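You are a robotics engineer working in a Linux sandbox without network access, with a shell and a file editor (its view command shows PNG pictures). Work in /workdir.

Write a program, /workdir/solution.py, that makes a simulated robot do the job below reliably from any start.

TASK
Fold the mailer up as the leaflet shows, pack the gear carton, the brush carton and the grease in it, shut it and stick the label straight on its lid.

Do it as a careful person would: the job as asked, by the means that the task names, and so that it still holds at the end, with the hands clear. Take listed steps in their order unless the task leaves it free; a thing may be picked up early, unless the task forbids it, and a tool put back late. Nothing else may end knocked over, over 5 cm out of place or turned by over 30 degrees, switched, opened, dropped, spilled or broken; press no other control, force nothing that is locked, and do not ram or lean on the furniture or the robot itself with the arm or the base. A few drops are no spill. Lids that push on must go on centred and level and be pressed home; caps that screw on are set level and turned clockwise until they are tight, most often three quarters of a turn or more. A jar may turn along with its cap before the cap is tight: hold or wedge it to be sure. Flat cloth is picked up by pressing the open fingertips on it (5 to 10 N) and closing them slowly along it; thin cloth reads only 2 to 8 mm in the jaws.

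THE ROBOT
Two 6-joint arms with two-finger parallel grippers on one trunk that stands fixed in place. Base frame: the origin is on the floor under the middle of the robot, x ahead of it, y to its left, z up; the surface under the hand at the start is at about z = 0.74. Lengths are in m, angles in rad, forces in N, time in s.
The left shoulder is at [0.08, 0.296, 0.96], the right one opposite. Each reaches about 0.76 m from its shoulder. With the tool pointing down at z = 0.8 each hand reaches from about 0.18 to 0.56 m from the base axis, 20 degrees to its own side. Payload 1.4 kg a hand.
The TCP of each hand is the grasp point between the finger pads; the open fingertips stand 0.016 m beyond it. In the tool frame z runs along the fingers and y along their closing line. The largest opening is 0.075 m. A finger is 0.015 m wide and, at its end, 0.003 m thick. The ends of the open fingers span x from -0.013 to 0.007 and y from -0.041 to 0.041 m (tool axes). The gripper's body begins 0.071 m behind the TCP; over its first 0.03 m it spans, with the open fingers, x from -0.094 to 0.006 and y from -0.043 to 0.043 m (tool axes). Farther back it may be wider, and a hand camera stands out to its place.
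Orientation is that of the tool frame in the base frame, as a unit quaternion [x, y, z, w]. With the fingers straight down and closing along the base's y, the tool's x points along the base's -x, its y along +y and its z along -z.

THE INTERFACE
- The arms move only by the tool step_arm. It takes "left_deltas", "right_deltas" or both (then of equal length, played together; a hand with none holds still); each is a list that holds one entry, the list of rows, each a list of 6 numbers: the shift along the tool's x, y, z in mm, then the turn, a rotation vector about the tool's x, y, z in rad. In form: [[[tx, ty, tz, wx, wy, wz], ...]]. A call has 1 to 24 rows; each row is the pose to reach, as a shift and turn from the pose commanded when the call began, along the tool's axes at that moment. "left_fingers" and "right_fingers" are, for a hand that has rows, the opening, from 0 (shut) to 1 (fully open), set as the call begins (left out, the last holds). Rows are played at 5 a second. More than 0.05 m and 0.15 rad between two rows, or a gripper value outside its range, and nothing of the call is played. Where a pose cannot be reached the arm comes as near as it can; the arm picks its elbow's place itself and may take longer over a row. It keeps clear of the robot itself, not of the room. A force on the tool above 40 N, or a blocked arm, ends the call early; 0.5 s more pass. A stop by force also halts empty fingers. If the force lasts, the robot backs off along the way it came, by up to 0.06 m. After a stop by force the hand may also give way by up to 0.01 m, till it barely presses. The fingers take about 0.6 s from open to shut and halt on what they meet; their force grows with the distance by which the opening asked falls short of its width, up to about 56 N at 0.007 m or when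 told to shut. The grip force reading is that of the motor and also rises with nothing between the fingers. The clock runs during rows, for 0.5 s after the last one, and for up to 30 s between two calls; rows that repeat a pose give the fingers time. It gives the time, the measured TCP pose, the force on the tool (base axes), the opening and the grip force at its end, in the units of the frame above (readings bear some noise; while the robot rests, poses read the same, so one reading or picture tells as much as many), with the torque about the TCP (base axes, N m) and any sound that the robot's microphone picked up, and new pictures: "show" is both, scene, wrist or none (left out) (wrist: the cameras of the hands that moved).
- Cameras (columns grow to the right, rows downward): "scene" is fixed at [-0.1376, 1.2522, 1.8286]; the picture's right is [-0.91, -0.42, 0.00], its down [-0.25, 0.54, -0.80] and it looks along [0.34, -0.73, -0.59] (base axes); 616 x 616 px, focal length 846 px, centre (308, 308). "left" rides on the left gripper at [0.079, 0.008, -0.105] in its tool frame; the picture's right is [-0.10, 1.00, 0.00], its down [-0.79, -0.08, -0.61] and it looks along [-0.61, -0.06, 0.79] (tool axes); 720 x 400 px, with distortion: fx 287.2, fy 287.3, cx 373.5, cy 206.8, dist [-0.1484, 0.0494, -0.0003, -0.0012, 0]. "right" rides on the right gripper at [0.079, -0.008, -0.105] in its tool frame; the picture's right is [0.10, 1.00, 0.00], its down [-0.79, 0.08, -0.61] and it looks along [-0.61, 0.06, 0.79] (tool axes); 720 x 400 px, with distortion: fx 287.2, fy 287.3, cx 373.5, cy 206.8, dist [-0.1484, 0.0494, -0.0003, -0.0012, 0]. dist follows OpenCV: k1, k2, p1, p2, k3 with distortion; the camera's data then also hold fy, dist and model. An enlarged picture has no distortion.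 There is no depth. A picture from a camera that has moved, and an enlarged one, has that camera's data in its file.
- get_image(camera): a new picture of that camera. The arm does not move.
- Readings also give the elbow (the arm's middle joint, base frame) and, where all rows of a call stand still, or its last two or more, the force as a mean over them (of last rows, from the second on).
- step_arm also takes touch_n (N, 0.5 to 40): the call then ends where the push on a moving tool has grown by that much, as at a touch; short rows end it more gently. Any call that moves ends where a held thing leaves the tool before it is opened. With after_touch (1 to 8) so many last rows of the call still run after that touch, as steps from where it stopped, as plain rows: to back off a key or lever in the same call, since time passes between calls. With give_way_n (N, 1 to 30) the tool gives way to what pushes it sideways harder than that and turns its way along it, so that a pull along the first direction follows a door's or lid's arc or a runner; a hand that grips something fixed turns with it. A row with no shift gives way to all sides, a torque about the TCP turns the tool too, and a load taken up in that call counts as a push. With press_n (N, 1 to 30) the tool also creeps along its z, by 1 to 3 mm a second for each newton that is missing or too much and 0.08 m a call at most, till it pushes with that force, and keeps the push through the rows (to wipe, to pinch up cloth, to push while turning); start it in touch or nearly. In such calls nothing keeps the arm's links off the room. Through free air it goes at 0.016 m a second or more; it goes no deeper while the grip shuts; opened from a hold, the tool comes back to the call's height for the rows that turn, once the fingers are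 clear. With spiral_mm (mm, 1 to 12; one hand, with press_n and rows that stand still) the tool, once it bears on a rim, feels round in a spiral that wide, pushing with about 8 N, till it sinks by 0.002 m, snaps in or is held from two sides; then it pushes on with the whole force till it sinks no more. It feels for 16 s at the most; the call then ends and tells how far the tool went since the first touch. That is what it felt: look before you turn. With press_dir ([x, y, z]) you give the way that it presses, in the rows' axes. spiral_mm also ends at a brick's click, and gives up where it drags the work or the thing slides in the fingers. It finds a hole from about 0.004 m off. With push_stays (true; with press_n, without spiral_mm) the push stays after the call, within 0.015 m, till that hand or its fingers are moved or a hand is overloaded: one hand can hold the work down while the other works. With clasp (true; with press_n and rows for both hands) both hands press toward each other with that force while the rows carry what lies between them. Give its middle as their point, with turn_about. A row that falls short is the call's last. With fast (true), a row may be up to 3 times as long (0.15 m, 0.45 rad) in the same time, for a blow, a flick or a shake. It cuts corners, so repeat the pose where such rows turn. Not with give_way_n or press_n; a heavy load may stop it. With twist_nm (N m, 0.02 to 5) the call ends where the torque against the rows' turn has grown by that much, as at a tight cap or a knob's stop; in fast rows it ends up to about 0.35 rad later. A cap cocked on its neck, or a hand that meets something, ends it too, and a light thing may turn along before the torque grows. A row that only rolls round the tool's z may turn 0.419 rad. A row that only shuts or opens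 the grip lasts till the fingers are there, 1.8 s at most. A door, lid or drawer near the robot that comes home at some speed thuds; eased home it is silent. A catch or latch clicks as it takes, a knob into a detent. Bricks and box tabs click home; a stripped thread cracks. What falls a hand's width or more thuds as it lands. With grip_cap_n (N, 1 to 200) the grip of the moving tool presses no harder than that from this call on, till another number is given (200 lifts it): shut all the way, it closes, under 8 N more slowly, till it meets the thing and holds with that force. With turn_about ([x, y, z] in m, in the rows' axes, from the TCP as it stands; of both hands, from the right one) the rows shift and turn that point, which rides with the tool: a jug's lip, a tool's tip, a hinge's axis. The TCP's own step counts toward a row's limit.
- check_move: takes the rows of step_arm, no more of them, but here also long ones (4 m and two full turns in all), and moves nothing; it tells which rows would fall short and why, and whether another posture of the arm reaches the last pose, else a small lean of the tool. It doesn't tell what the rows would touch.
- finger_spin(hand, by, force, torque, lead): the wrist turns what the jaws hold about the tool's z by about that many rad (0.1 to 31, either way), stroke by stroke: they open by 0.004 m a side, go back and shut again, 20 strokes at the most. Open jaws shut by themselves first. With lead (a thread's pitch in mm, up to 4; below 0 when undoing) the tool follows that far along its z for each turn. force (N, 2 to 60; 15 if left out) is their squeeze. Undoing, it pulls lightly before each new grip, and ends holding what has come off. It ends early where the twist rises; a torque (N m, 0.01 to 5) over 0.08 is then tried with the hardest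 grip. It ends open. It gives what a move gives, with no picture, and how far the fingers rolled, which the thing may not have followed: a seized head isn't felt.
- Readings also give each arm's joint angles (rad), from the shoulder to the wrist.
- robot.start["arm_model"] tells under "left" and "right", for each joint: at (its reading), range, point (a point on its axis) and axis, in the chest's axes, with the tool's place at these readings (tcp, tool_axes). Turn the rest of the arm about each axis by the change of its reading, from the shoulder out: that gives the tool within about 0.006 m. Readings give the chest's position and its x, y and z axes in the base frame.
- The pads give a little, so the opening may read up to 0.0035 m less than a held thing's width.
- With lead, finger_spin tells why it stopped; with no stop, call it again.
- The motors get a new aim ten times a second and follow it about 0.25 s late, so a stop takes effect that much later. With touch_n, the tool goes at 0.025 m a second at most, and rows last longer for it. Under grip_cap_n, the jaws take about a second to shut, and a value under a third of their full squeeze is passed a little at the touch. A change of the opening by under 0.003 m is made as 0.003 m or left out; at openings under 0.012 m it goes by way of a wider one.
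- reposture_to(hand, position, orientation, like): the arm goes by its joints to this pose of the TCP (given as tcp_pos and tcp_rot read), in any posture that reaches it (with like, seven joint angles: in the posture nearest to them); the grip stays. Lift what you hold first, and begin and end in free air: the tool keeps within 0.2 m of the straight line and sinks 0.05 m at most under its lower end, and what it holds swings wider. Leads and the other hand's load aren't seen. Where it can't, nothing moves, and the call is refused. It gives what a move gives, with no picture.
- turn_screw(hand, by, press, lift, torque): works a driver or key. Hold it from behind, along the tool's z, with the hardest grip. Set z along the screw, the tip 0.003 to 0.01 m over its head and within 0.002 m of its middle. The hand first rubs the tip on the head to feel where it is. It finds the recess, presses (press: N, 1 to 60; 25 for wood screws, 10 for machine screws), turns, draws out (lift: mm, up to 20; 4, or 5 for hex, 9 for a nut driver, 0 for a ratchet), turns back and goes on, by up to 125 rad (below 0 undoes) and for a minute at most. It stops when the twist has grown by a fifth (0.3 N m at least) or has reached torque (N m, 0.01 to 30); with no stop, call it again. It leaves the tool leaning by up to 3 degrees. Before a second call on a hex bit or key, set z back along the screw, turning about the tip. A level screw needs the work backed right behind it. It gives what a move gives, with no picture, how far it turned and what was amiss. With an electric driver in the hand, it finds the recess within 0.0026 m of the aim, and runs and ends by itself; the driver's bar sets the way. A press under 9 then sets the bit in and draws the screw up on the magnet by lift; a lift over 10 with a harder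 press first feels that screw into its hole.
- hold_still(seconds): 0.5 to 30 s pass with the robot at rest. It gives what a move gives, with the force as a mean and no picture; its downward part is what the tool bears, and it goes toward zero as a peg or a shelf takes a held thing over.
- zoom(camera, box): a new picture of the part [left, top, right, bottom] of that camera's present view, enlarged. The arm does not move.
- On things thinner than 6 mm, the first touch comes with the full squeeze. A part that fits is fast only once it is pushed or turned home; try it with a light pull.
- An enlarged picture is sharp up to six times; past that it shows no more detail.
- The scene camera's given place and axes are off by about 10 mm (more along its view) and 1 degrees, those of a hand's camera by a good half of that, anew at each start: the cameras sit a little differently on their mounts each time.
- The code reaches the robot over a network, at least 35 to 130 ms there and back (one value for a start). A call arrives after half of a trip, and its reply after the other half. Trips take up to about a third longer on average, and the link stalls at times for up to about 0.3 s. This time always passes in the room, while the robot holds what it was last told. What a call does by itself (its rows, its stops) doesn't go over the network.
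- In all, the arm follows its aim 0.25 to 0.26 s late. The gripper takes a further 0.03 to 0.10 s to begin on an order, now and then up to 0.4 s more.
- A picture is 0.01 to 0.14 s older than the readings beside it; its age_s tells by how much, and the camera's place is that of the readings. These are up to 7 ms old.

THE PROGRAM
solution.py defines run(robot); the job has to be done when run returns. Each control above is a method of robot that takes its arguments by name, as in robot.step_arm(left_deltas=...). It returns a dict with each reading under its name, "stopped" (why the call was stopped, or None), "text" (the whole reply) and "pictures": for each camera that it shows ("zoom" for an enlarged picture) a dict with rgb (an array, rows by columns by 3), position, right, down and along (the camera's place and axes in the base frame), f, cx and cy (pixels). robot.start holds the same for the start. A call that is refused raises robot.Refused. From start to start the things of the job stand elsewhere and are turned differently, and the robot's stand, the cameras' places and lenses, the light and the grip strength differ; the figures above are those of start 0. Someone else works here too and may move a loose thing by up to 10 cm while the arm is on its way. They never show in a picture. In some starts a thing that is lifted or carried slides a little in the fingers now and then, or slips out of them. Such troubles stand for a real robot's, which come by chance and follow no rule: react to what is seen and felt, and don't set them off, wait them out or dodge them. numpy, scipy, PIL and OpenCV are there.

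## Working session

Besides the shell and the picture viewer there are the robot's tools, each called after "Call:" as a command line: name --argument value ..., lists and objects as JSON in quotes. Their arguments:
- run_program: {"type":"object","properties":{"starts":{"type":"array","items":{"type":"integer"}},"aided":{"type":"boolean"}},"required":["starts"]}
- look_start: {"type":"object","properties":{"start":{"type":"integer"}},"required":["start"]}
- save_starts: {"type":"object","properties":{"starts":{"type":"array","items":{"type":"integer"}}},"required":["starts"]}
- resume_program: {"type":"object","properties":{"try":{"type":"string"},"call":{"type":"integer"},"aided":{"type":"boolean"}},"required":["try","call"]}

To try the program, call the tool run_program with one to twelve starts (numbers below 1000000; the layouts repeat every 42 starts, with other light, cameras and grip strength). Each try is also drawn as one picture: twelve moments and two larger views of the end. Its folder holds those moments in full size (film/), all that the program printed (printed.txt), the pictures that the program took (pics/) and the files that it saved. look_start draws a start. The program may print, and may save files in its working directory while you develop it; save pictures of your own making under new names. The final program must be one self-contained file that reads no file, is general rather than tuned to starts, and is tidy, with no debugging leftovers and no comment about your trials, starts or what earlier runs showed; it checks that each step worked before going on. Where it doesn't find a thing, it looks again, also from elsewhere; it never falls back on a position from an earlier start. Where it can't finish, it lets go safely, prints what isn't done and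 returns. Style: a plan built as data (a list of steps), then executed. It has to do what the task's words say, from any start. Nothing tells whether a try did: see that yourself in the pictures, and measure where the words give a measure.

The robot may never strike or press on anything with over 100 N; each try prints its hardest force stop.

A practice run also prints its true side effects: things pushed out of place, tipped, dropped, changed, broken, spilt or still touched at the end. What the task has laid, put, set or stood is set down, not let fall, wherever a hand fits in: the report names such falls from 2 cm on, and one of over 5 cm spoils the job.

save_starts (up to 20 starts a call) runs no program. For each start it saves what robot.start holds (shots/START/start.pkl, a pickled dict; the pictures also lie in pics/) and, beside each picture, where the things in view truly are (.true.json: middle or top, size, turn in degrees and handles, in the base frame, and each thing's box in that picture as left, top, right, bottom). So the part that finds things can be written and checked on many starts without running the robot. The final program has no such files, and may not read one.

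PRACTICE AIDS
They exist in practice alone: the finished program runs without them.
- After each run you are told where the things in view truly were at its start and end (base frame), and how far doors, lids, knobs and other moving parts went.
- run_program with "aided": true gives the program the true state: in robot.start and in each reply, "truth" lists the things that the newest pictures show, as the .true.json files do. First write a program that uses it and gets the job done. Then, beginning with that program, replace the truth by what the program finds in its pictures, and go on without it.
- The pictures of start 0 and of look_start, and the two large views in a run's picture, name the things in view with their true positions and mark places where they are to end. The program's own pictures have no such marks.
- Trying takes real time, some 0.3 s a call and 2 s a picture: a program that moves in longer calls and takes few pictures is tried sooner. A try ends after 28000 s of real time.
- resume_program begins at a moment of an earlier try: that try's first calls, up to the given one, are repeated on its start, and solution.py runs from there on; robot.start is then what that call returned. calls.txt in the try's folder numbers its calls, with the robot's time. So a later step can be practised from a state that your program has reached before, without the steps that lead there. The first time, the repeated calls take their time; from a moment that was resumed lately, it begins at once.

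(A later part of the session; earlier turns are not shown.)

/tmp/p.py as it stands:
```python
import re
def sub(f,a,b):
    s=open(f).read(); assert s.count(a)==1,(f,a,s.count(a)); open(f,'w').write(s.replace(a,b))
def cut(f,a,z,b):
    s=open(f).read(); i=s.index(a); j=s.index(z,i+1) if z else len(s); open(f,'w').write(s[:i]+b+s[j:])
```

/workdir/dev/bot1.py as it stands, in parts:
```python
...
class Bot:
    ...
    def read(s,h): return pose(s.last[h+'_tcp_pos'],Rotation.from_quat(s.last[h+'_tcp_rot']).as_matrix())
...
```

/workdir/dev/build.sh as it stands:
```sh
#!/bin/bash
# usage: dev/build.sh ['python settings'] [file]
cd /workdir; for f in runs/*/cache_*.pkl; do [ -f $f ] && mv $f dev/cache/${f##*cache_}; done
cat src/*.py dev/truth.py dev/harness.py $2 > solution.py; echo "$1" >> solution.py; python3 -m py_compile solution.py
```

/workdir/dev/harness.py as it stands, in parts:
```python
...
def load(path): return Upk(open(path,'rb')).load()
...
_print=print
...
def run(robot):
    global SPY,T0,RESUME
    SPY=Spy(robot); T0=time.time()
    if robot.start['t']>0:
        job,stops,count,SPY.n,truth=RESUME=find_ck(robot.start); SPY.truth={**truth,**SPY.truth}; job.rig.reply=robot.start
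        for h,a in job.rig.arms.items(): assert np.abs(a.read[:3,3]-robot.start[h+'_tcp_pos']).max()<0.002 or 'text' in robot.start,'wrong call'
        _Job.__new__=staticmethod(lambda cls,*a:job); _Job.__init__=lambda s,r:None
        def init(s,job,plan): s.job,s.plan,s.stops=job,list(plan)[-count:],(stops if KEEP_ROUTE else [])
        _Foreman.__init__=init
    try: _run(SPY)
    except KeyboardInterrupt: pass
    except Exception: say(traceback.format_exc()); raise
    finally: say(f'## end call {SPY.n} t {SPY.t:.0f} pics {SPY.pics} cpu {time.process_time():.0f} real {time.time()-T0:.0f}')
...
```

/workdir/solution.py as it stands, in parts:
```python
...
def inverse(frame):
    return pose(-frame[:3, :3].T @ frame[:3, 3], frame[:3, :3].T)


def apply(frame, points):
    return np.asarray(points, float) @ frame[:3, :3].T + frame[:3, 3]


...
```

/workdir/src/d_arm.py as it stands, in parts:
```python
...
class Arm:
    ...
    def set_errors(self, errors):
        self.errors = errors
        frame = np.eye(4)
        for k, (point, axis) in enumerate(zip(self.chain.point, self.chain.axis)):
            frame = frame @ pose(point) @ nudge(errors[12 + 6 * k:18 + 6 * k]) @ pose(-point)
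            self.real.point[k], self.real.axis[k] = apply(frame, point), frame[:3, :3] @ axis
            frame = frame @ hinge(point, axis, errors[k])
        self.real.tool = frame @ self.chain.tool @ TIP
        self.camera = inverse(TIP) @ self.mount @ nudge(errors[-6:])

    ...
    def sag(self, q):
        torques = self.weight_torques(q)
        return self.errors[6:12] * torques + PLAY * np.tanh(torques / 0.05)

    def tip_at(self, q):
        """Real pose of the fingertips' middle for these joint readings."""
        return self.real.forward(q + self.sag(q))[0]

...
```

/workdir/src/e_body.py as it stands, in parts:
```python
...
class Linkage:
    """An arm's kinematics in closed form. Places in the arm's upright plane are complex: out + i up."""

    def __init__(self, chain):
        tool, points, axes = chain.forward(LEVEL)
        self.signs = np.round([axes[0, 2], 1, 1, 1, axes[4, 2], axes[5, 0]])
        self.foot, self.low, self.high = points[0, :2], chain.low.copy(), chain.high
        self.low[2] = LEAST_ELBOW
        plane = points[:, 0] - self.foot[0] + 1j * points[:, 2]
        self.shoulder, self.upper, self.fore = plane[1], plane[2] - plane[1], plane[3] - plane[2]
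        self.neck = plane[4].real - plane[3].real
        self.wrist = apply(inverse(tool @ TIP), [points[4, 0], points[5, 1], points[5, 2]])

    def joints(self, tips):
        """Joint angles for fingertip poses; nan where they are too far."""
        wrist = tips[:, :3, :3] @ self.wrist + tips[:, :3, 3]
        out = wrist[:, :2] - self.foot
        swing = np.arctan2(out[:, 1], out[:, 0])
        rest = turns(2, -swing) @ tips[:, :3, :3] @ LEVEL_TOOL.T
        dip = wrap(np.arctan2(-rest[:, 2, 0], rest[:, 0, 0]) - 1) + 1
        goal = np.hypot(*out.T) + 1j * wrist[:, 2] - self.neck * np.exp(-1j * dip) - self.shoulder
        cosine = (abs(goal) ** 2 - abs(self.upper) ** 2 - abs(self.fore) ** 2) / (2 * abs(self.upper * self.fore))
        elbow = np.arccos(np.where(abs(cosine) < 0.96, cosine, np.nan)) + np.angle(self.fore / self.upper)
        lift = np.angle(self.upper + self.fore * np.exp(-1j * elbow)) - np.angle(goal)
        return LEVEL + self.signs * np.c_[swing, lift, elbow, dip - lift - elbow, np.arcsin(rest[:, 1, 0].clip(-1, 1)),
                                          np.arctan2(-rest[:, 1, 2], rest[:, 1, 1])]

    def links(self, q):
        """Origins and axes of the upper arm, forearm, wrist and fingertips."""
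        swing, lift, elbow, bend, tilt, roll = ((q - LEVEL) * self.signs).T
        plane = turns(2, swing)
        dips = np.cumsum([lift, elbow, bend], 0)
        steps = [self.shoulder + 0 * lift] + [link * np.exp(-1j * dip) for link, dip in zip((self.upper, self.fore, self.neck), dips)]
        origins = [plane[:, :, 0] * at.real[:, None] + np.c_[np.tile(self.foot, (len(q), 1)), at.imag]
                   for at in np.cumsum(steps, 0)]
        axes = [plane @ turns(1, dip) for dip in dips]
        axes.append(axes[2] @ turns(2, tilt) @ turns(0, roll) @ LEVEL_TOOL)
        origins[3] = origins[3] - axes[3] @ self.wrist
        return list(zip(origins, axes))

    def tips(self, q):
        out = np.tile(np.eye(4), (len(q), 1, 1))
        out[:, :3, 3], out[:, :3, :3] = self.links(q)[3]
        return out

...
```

```bash
cd /workdir; cat > /tmp/e.py <<'EOF'
exec(open('/tmp/p.py').read())
f='src/e_body.py'
sub(f,'''    """An arm's kinematics in closed form. Places in the arm's upright plane are complex: out + i up."""
''','''    """An arm's kinematics in closed form. Places in the arm's upright plane are complex: out + i up.
    Stray is how far the arm as a whole stands off its place."""
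    stray = np.eye(4)
''')
sub(f,'''        wrist = tips[:, :3, :3] @ self.wrist + tips[:, :3, 3]
''','''        tips = inverse(self.stray) @ tips
        wrist = tips[:, :3, :3] @ self.wrist + tips[:, :3, 3]
''')
sub(f,'''        return list(zip(origins, axes))
''','''        return [(apply(self.stray, origin), self.stray[:3, :3] @ rotation) for origin, rotation in zip(origins, axes)]
''')
f='src/d_arm.py'
sub(f,'''            self.real.point[k], self.real.axis[k] = apply(frame, point), frame[:3, :3] @ axis
''','''            self.real.point[k], self.real.axis[k] = apply(frame, point), frame[:3, :3] @ axis
            if k == 0:
                self.linkage.stray = frame
''')
sub('dev/harness.py',"SPY.truth={**truth,**SPY.truth}; job.rig.reply=robot.start\n","SPY.truth={**truth,**SPY.truth}; job.rig.reply=robot.start\n        for a in job.rig.arms.values(): a.set_errors(a.errors); a.unsure=False\n")
EOF
python3 /tmp/e.py; dev/build.sh ""; cat > /tmp/t.py <<'EOF'
import glob
src=open('/workdir/solution.py').read(); exec(src)
rng=np.random.default_rng(0)
for f in sorted(glob.glob('/workdir/runs/077_start*')):
    c=sorted(glob.glob(f+'/ck_*.pkl'))
    if not c: continue
    job=load(c[0])[0]
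    for h,a in job.rig.arms.items():
        a.set_errors(a.errors); E=[]
        for _ in range(20):
            q=np.array([0,0.8,1.2,0.9,1.57,0])+rng.normal(size=6)*[.5,.3,.3,.3,.4,1]
            E.append((a.tip_at(q)-a.linkage.tips((q+a.errors[:6]+a.sag(q))[None])[0])[:3,3]*1e3)
        _print(f[-7:],h,np.mean(E,0).round(1),np.std(E,0).round(1))
EOF
cd /tmp; python3 t.py; cd /workdir; grep -B12 -A3 "out of reach" runs/077_start15/log.txt | head -40 | cut -c1-170;  grep -B12 -A3 "out of reach" runs/077_start32/log.txt | head -40| cut -c1-170; grep -c "out of reach" runs/07[0-7]*/log.txt | grep -v ":0"
```

```text
start13 left [-2.5  0.1 -0.2] [0.5 1.7 0.9]
start13 right [-1.2 -0.4  0.2] [0.5 0.5 0.7]
start14 left [-3.3  0.2 -1.3] [0.6 1.8 1.1]
start14 right [-2.7  1.4 -1.4] [0.7 1.3 1. ]
start15 left [-3.2  0.6  0.4] [0.5 1.3 0.9]
start15 right [-2.4  0.2 -0.8] [0.5 1.1 1. ]
start17 left [-2.7 -0.5 -1. ] [0.4 0.9 1.1]
start17 right [-2.6  0.2 -1.4] [0.7 1.  0.7]
start21 left [-3.4 -1.4 -1.5] [0.9 1.6 1.6]
start21 right [-4.  -0.9 -0.9] [0.6 1.7 1.1]
start26 left [-4.2 -0.3 -0.9] [0.7 2.2 1.6]
start26 right [-4.5 -0.2 -2.1] [1.1 2.8 2.3]
start29 left [-3.3  1.1 -1.8] [0.8 1.4 1.4]
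start29 right [-2.5  0.3 -2.8] [1.2 1.7 1.3]
start32 left [-2.6 -0.4 -2. ] [0.7 1.4 0.8]
start32 right [-2.3  0.5 -1. ] [0.6 1.5 0.8]
start34 left [-5.3  0.4 -1.7] [1.1 2.9 2. ]
start34 right [-1.1 -0.1 -0.8] [0.2 0.4 0.3]
start38 left [-4.5  0.  -2.2] [1.3 3.  2.1]
start38 right [-4.3 -0.5 -0.5] [0.6 1.9 1.3]
_start7 left [-1.3  0.6 -1.6] [0.6 0.5 0.6]
_start7 right [-3.1 -0.5 -0.5] [0.6 1.4 1.7]
     . 110 R [94 2 13] m[-2 -2 1] F[-0 -0 0] w47.8  box[0.3 -0.3 0.0]
     . 111 R [94 2 7] m[-2 -2 1] F[-0 -0 0] w47.8  box[0.3 -0.3 0.0]
   felt [-0.4 0.6 0.0] 114
     . 115 R [92 0 4] m[0 -0 2] F[0 0 -5] w34.1  box[-0.9 0.0 0.1]
     . 116 R [92 1 3] m[-0 -1 0] F[1 -1 -0] w34.1  box[-0.8 -0.1 0.1]
  do lift_front_moves  L+1 Bridge try 0 116
     . 119 L [63 -131 38] m[-1 -1 1] F[0 -0 1] w0.0  box[-0.7 -0.0 0.0]
     . 120 R [92 1 3] m[-0 -1 0] F[1 -1 -1] w34.1  box[-0.7 -0.0 0.0]
     . 121 R [90 2 29] m[1 -1 5] F[-0 0 1] w34.1  box[-0.7 1.1 0.3] tilt 6
     . 122 L [62 -109 13] m[0 -1 1] F[0 -0 1] w0.0  box[-0.7 1.1 0.3] tilt 6
     . 123 R [90 -5 5] m[2 5 -1] F[1 -3 -11] w34.1 front=18 box[-0.5 -4.3 0.0] tilt 1
     . 123 L [61 -111 12] m[1 8 3] F[0 4 2] w0.0  box[-0.5 -4.3 0.0] tilt 1
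   >> 124 left hand out of reach, approached as far as the arm can: row 11 (row 11: the arm would meet the other arm; short by 0.0
!!!! Setback at 'lift the front wall': the left hand fell short of its path
  let go 124
     . 129 R [92 -1 4] m[-0 1 -1] F[0 -0 -0] w50.1 front=27 box[-1.4 -2.9 -0.3]
--
     . 383 L [-76 -3 19] m[-4 -0 -0] F[-1 -0 -2] w36.3 li=50 box[-0.7 0.0 -0.0]
     . 384 L [-82 -5 20] m[-1 1 2] F[-0 -2 2] w26.6 li=60 box[-0.7 0.0 -0.0] tilt 1
   !! 385 stopped in row 3 (left hand): the held thing left the tool; the commanded pose is now the 
     . 387 L [-86 -5 21] m[-1 1 0] F[-0 0 -1] w19.2 lfe=89 li=93 lt=76 box[-0.7 0.1 -0.1]
   !! 388 stopped in row 2 (left hand): the held thing left the tool; the commanded pose is now the 
     . 390 L [-90 -5 21] m[1 1 0] F[-0 0 -0] w13.9 li=107 lt=70 box[-2.4 -0.8 1.3]
     . 391 L [-91 -4 22] m[0 1 0] F[0 0 -2] w8.6 li=111 box[-2.4 -1.1 1.3]
     . 392 L [-89 -4 22] m[-2 1 -0] F[-0 1 -1] w23.8 li=94 lt=72 box[-2.4 -1.1 1.3]
     . 393 L [-91 -3 77] m[0 -1 -1] F[-0 1 -1] w23.7 li=60 lt=55 lo=52 lbe=86 box[-2.7 -1.4 1.6]
     . 394 L [-88 4 73] m[1 1 1] F[0 0 -0] w3.4  box[-2.7 -1.4 1.6]
     . 397 L [-89 5 67] m[1 -1 -1] F[0 0 -1] w3.4  box[-2.7 -1.4 1.6]
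     . 398 L [-88 5 66] m[0 -1 -1] F[-0 0 -7] w3.4  box[-2.7 -1.4 1.6]
   >> 399 left hand out of reach, approached as far as the arm can: row 2 (row 2: the arm would meet the robot's body; short by 0.
     . 399 L [-86 5 66] m[-1 -1 -0] F[-0 -0 -8] w3.4 li=62 lbe=90 box[-2.7 -1.4 1.6]
   >> 400 left hand out of reach, approached as far as the arm can: row 1 (row 1: the arm would meet the robot's body; short by 0.
     . 400 L [-86 5 66] m[-1 -1 -0] F[-0 -0 -8] w3.4  box[-2.7 -1.4 1.6]
     . 401 L [-88 1 113] m[0 3 2] F[-0 1 -0] w3.4  box[-2.7 -1.4 1.6]
   measure [403, 404, 405] [346 148 -6] moved[-2.8 -1.5 1.5] 1.0s sc 168 ag 0.75 err[-0.3 -0.1 0.0] lo=52(52) lt=55(56) li=64(62)
     . 107 R [94 1 15] m[-2 -1 -2] F[-0 -0 -0] w47.9  box[-0.0 -0.1 -0.3]
     . 108 R [94 1 9] m[-2 -1 -1] F[-0 0 0] w47.9  box[-0.0 -0.1 -0.3]
   felt [-0.3 0.6 0.0] 111
     . 112 R [91 -0 4] m[1 0 1] F[-0 0 -4] w34.0  box[-1.2 0.2 -0.3]
     . 113 R [92 1 3] m[-0 -1 0] F[-0 0 0] w34.0  box[-1.3 0.0 -0.1]
  do lift_front_moves  L+1 Bridge try 0 113
     . 115 L [62 -130 38] m[0 -2 2] F[1 -1 1] w0.0  box[-1.2 0.3 -0.1]
     . 116 R [92 1 3] m[0 -0 0] F[-0 0 0] w34.0  box[-1.2 0.3 -0.1]
     . 117 R [90 1 30] m[0 -1 4] F[-1 0 2] w34.0  box[-2.1 0.9 0.3] tilt 5
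     . 118 L [63 -110 12] m[-1 0 3] F[-0 -0 0] w0.0  box[-2.1 0.9 0.3] tilt 5
     . 119 R [90 -6 6] m[2 6 -2] F[1 -3 -12] w34.0 front=20 back=2 box[-1.3 -4.8 -0.5] tilt 2
     . 119 L [62 -109 11] m[0 6 3] F[0 4 2] w0.0  box[-1.3 -4.8 -0.5] tilt 2
   >> 120 left hand out of reach, approached as far as the arm can: row 10 (row 10: the arm would meet the other arm; short by 0.0
!!!! Setback at 'lift the front wall': the left hand fell short of its path
  let go 120
     . 125 R [92 -4 4] m[-0 4 -0] F[0 0 0] w50.2 front=22 back=-0 box[-2.0 -4.4 -0.6]
--
     . 159 R [91 2 13] m[1 -2 0] F[-0 0 1] w47.9  box[0.2 0.2 -0.2]
     . 160 R [91 2 8] m[1 -2 0] F[-0 0 0] w47.9  box[0.2 0.2 -0.2]
   felt [-1.0 2.0 0.0] 165
     . 166 R [90 -0 4] m[2 0 2] F[0 0 -4] w34.0  box[-2.3 0.1 0.0]
     . 167 R [90 -0 3] m[1 0 0] F[0 -0 -0] w34.0  box[-2.2 -0.2 -0.2]
  do lift_front_moves  L+1 Bridge try 0 167
     . 168 L [63 -131 40] m[-1 -1 -0] F[-0 -0 -0] w0.0  box[-1.9 -0.4 -0.0]
     . 169 R [90 -0 3] m[1 0 0] F[0 -0 -0] w34.0  box[-1.9 -0.4 -0.0]
     . 170 R [89 -1 31] m[1 1 3] F[-0 0 1] w34.0  box[-2.7 -0.9 0.1] tilt 6
     . 171 L [63 -110 13] m[-1 -0 1] F[-0 -0 -0] w0.0  box[-2.7 -0.9 0.1] tilt 6
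     . 172 R [89 -13 6] m[3 13 -2] F[1 -2 -11] w34.0 front=44 back=2 box[-3.1 -12.5 -0.5] tilt 2
     . 172 L [64 -97 17] m[-2 -6 -3] F[-0 2 1] w0.0  box[-3.1 -12.5 -0.5] tilt 2
   >> 173 left hand out of reach, approached as far as the arm can: row 9 (row 9: the arm would meet the other arm; short by 0.004
!!!! Setback at 'lift the front wall': the left hand fell short of its path
  let go 173
     . 178 R [91 -5 4] m[1 5 -1] F[0 1 0] w50.2 back=-0 front=29 box[-3.0 -12.4 -0.5]
--
  do lock_side_moves  L-1 WallPinch try 1 420
     . 422 L [-90 -5 71] m[-0 1 0] F[-0 0 -0] w36.0 li=107 box[0.0 1.2 -0.2]
     . 423 L [-91 -5 21] m[0 1 1] F[-0 -0 0] w36.0  box[0.0 1.2 -0.2]
     . 424 L [-89 -6 18] m[2 3 3] F[0 0 0] w19.1  box[0.0 1.2 -0.2]
     . 425 L [-90 -5 19] m[1 1 3] F[-0 -1 2] w13.9  box[0.0 1.2 -0.2]
     . 426 L [-90 -5 19] m[-0 2 3] F[-1 -1 -0] w8.6 li=111 box[-0.2 0.9 -0.2]
runs/070_start11/log.txt:1
runs/070_start3/log.txt:4
runs/070_start6/log.txt:1
runs/077_start14/log.txt:2
runs/077_start15/log.txt:3
runs/077_start32/log.txt:10
runs/077_start34/log.txt:1
runs/077_start38/log.txt:1
```

```bash
cd /workdir; wc -l src/*.py; cat dev/build.sh; cat src/o_plan.py
```

```text
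   119 src/a_math.py
   129 src/b_card.py
   153 src/c_view.py
   305 src/d_arm.py
   157 src/e_body.py
   259 src/f_hand.py
   367 src/g_moves.py
   173 src/h_rehearse.py
    87 src/hh_grasp.py
   127 src/i_route.py
   161 src/j_pilot.py
   116 src/k_things.py
   211 src/l_fit.py
   330 src/m_job.py
    87 src/n_survey.py
   317 src/o_plan.py
  3098 total
#!/bin/bash
# usage: dev/build.sh ['python settings'] [file]
cd /workdir; for f in runs/*/cache_*.pkl; do [ -f $f ] && mv $f dev/cache/${f##*cache_}; done
cat src/*.py dev/truth.py dev/harness.py $2 > solution.py; echo "$1" >> solution.py; python3 -m py_compile solution.py


# ---------------------------------------------------------------- steps
# A step's moves serve the router's rehearsal too. After each try of a step, the pictures tell whether it is done.

class Fold:
    """Moves that leave some creases at least at the given angles. A fold with a peak goes farther at each new try."""

    def __init__(self, script, goal, peak=None, **fixed):
        self.script, self.goal, self.peak, self.fixed = script, goal, peak, fixed

    def moves(self, angles, hold, attempt=0):
        return self.script(angles, **self.fixed, **({"peak": self.peak + 5 * attempt} if self.peak else {}))

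    def reached(self, angles, short=0):
        return all(angles[crease] >= least - short for crease, least in self.goal.items())

    def done(self, job, grip, attempt):
        """After two tries a little less will do."""
        return self.reached(grip.cast.angles(job.room.angles), 3 * max(attempt - 1, 0))

    def perform(self, job, grip, attempt):
        moves = grip.cast.moves(self.moves(grip.cast.angles(job.room.angles), grip.hold, attempt))
        if not any(grip.cast.worker in move.paths for move in moves):
            job.park(grip.cast.worker)
        if not grip.hold:
            job.approach(grip.cast.worker, moves)
        job.play(moves)
        job.inspect(grip.cast.worker, list(after({}, moves)))


class Check:
    """A step that is done again if the steps after it have undone it."""

    def __init__(self, step):
        self.done, self.perform = step.done, step.perform

    def moves(self, angles, hold):
        return []

    def reached(self, angles):
        return True


class Lock(Fold):
    """A side wall is rolled over. It is locked once both its tabs have clicked, or else if it stays up try after try."""

    def __init__(self):
        super().__init__(lock_side_moves, {"right outer": 75})
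        self.stands, self.clicks = 0, 0

    def moves(self, angles, hold, attempt=None):
        return self.script(angles) + (click_side_moves() if attempt is None else [])

    def reached(self, angles):
        return False

    def done(self, job, grip, attempt):
        return set(grip.cast.angles(LOCKED)) <= job.locked

    def perform(self, job, grip, attempt):
        self.clicks -= job.rig.clicks
        try:
            super().perform(job, grip, attempt)
            self.stands = self.stands + 1 if grip.cast.angles(job.room.angles)["right outer"] > 75 else 0
            if self.stands and self.clicks + job.rig.clicks < 2:
                job.play(grip.cast.moves(click_side_moves()))
                if self.clicks + job.rig.clicks < 2:
                    job.inspect(grip.cast.worker, list(grip.cast.angles(ROLLED)))
        finally:
            self.clicks += job.rig.clicks
        if self.stands > 4 or self.stands and self.clicks >= 2:
            job.locked |= set(grip.cast.angles(LOCKED))
            job.room.angles = {**job.room.angles, **grip.cast.angles(LOCKED)}


class Pack:
    """An item goes to its slot in the box."""

    def __init__(self, item, x):
        self.item, self.x = item, x

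    def moves(self, angles, hold, side=1):
        return put_moves(hand_at(side * self.x, -4, 9, (90, PACK_PITCH, 0)), KINDS[self.item].size[0], 72)

    def reached(self, angles):
        return False

    def done(self, job, grip, attempt):
        return self.item in job.packed

    def way(self, room, planned):
        """The grasp, with either hand, and the moves that bring the item to its slot most easily; None if none do."""
        item, best = room.items[self.item], (np.inf, None)
        for cast in CASTS:
            moves = cast.moves(self.moves(room.angles, None, cast.side * planned.side))
            putting = max(Rehearsal(moves, room.angles).margins(room, room.box[None])[0], 0.003 * (cast == planned))
            for grasp in item_grasps(cast.worker, item.size, True):
                margin = min(putting, picking_margin(room, self.item, grasp)) - 0.002
                if margin > 0:
                    ends, _ = room.postures(grasp.hand, np.array([item.frame @ grasp.tip, room.box @ moves[0].paths[grasp.hand][0][0]]))
                    cost = penalty(margin) + 0.15 * np.linalg.norm(np.diff(ends, axis=0) * JOINT_WEIGHTS)
                    best = min(best, (cost, (grasp, moves)), key=lambda way: way[0])
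        return best[1]

    def perform(self, job, grip, attempt):
        room = job.room

        def choose():
            if not self.way(room, grip.cast):
                job.set_aside(self.item, room.box, room.angles, [(rehearse(grip, [self], room.angles), room.box[None])])
            way = self.way(room, grip.cast)
            if not way:
                raise Failed(f"the {self.item} can't be gripped where it lies")
            return way

        moves = job.pick_up(self.item, choose)
        job.approach(job.cargo.grasp.hand, moves)
        job.play(moves)
        job.unload()
        job.locate(self.item)


class Stick:
    """The label goes from the feeder onto the lid."""

    def __init__(self, pinch):
        self.pinch, self.stuck = pinch, False
        self.place = LID_TOP @ pose([pinch.cast.side * LABEL_MIDDLE * MM, -LABEL_LENGTH / 2, 0])

    def moves(self, angles, hold):
        return lay_label_moves(self.place, self.pinch.skew) + smooth_label_moves(self.place)

    def reached(self, angles):
        return False

    def done(self, job, grip, attempt):
        return self.stuck

    def perform(self, job, grip, attempt):
        cast, slope, skew = self.pinch
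        if not len(job.pilot.loads[LABELLER]):
            job.inspect(LABELLER)
            if self.seen_on_lid(job) is None:
                self.fetch(job)
        if len(job.pilot.loads[LABELLER]):
            hover, *lay = cast.moves(lay_label_moves(self.place, skew))
            job.approach(LABELLER, [hover])
            job.play([hover])
            job.pilot.loads[LABELLER] = NO_LOAD
            job.play(lay)
        smooth = cast.moves(smooth_label_moves(self.place))
        job.approach(LABELLER, smooth)
        job.play(smooth)
        job.inspect(LABELLER, ["lid"])
        label = self.seen_on_lid(job)
        self.stuck = label is not None
        if self.stuck and abs(wrap(heading(label), np.pi)) > 5 * DEG:
            print("The label is on the lid, but not straight.")

    def fetch(self, job):
        cast, slope, skew = self.pinch
        job.park(other_hand(LABELLER))
        job.find("label")
        job.play(cast.moves(take_label_moves(slope, skew)), job.room.label)
        if job.notice("label", job.look(LABELLER)):
            raise Failed("the label is still on the feeder")
        job.pilot.loads[LABELLER] = LABEL_LOAD

    @staticmethod
    def seen_on_lid(job):
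        """The label's pose in the box frame, if it shows on the lid."""
        kind, box = KINDS["label"], job.room.box
        lid = apply(box @ LID_TOP, _cuboid(160, 100, 0))
        for look in (partial(job.zoom, lid), partial(job.look_at, LABELLER, lid + 0.004 * UP)):
            place = spot(look(), kind, box[:2, 3] - 0.05, box[:2, 3] + 0.05, lid[:, 2].mean() - kind.size[2])
            if place is not None and np.linalg.norm((place - box)[:2, 3]) < 0.07:
                return inverse(box) @ place


class Phase:
    """Steps that are done with one grip at one place, and the holds that can carry the mailer there."""

    def __init__(self, title, steps, holds=(None,), sides=(1, -1), workers=HANDS, carriers=(), regrips=1):
        self.title, self.steps, self.regrips = title, steps, regrips
        self.grips = [Grip(Cast(worker, side), hold) for worker in workers for side in sides for hold in holds]
        self.carriers = [Grip(cast, hold) for cast in CASTS for hold in carriers]
        self.packs = [step.item for step in steps if isinstance(step, Pack)]

    def steps_left(self, grip, angles):
        return [step for step in self.steps if not step.reached(grip.cast.angles(angles))] or self.steps[-1:]


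def build_plan(pinch):
    """The leaflet's steps. Moves are written for the right side; side -1 mirrors them."""
    ears = [Fold(ear_moves, {f"right {end} ear": 83}, 161, end=end) for end in ("front", "back")]
    ears.append(Check(ears[0]))
    raise_side = Fold(raise_side_moves, {"right outer": 32})
    wing = Fold(wing_moves, {"right wing": 78}, 152)
    wall = [WALL_PINCH]
    return [
        Phase("lift the front wall", [Fold(lift_front_moves, {"front": 26}, 78)], BRIDGES[:1], carriers=BRIDGES, regrips=3),
        Phase("lift the back wall", [Fold(lift_back_moves, {"back": 26}, 65)], BRIDGES[:1], carriers=BRIDGES, regrips=2),
        Phase("raise the front wall", [Fold(front_moves, {"front": 74}, 148)], [FLOOR_PIN], carriers=BRIDGES),
        Phase("raise the back wall", [Fold(back_moves, {"back": 78}, 150)], [FLAP_PIN], carriers=wall),
        Phase("turn in the right ears", ears, wall, [1], carriers=wall),
        Phase("turn in the left ears", ears, wall, [-1], carriers=wall),
        Phase("roll and lock the left wall", [raise_side, Fold(square_back_moves, {"back": 84}, 93), Lock()], wall, [-1], carriers=wall),
        Phase("roll and lock the right wall", [raise_side, Lock()], wall, [1], carriers=wall),
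        Phase("pack the three items", [Pack(item, x) for item, x in zip(ITEMS, (-49, -1, 49))], workers=[PACKER], carriers=wall),
        Phase("turn in the lid's right wing", [wing], [TUCK_PINCH], [1], carriers=wall),
        Phase("turn in the lid's left wing", [wing, Fold(bend_tuck_moves, {"tuck": 25}, 74)], [TUCK_PINCH], [-1]),
        Phase("lower the lid", [Fold(lower_lid_moves, {"lid": 32})]),
        Phase("tuck the flap in", [Fold(curl_tuck_moves, {"tuck": 67}, 136), Fold(tuck_in_moves, {"lid": 62, "tuck": 86}, 117)], [BACKSTOP]),
        Phase("press the lid home", [Fold(press_lid_moves, {"lid": 87})]),
        Phase("stick the label on", [Stick(pinch)], sides=[pinch.cast.side], workers=[LABELLER], carriers=[CLASP]),
    ]


# ---------------------------------------------------------------- carrying the plan out

class Foreman:
    """Takes the job through the plan's phases, and finds a new route whenever the mailer has left the old one."""

    def __init__(self, job, plan):
        self.job, self.plan, self.stops = job, list(plan), []

    def on_route(self):
        room, stop = self.job.room, self.stops[0]
        if stop.legs:
            return apart(room.box, stop.legs[0].boxes[0]) < 0.02
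        return not self.plan[0].carriers or (apart(room.box, stop.box) < 0.025 and self.margin() > 0.002)

    def margin(self):
        """The room for the rest of this phase, with the mailer as it now lies."""
        room, grip = self.job.room, self.stops[0].grip
        rehearsal = rehearse(grip, self.plan[0].steps_left(grip, room.angles), room.angles)
        return min([rehearsal.margins(room, room.box[None])[0]]
                   + [rehearsal.footprint_margins(item, room.box[None])[0] + 0.004 for item in room.items.values()])

    def creases_in_play(self):
        if not self.stops:
            return []
        cast, hold = self.stops[0].grip
        angles = cast.angles(self.job.room.angles)
        return list(cast.angles(after({}, [move for step in self.plan[0].steps for move in step.moves(angles, hold)])))

    def route(self):
        stops, aside = Router(self.job.room, self.plan).best()
        if not stops and not (self.stops and not self.stops[0].legs):
            raise Failed("the hands find no place at which to fold the mailer")
        self.stops = stops or self.stops
        sweeps = [(stop.rehearsal, stop.box[None]) for stop in self.stops]
        sweeps += [(leg.rehearsal, leg.boxes) for stop in self.stops for leg in stop.legs]
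        for name in aside if stops else ():
            packing = next(stop for phase, stop in zip(self.plan, self.stops) if phase.packs)
            self.job.set_aside(name, packing.box, packing.rehearsal.start, sweeps)

    def arrive(self):
        for _ in range(3):
            if not self.stops or not self.on_route():
                self.route()
            while self.stops[0].legs and self.on_route():
                self.job.take(self.stops[0].legs[0].grip)
                if self.on_route():
                    self.job.carry(self.stops[0].legs.pop(0))
            if not self.stops[0].legs and self.on_route():
                return

    def work(self):
        job, grip = self.job, self.stops[0].grip
        for step in self.plan[0].steps:
            for attempt in range(4):
                if step.done(job, grip, attempt):
                    break
                if attempt == 3:
                    raise Failed("the card doesn't stay as it should")
                if attempt and self.plan[0].carriers and self.margin() < 0:
                    raise Failed("the hands have no room here")
                if job.grip != grip:
                    job.take(grip)
                    if grip.hold in (WALL_PINCH, TUCK_PINCH):
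                        job.inspect(grip.cast.worker)
                step.perform(job, grip, attempt)

    def carry_out(self):
        setbacks = 0
        while self.plan:
            try:
                if setbacks:
                    self.job.let_go()
                    self.job.take_stock(self.creases_in_play())
                self.arrive()
                self.work()
            except Failed as trouble:
                setbacks += 1
                print(f"Setback at '{self.plan[0].title}': {trouble}")
                if setbacks > 3:
                    raise
            else:
                setbacks = 0
                del self.plan[0], self.stops[0]


def run(robot):
    job, foreman = Job(robot), None
    try:
        get_ready(job)
        foreman = Foreman(job, build_plan(label_pinch_for(job.room)))
        foreman.carry_out()
    except (Failed, robot.Refused) as trouble:
        left = ", ".join(phase.title for phase in foreman.plan) if foreman else "the whole job"
        print(f"Stopped because {trouble}. Not done: {left}.")
    with suppress(Failed, robot.Refused):
        job.let_go()
        for name in HANDS:
            job.park(name)
```

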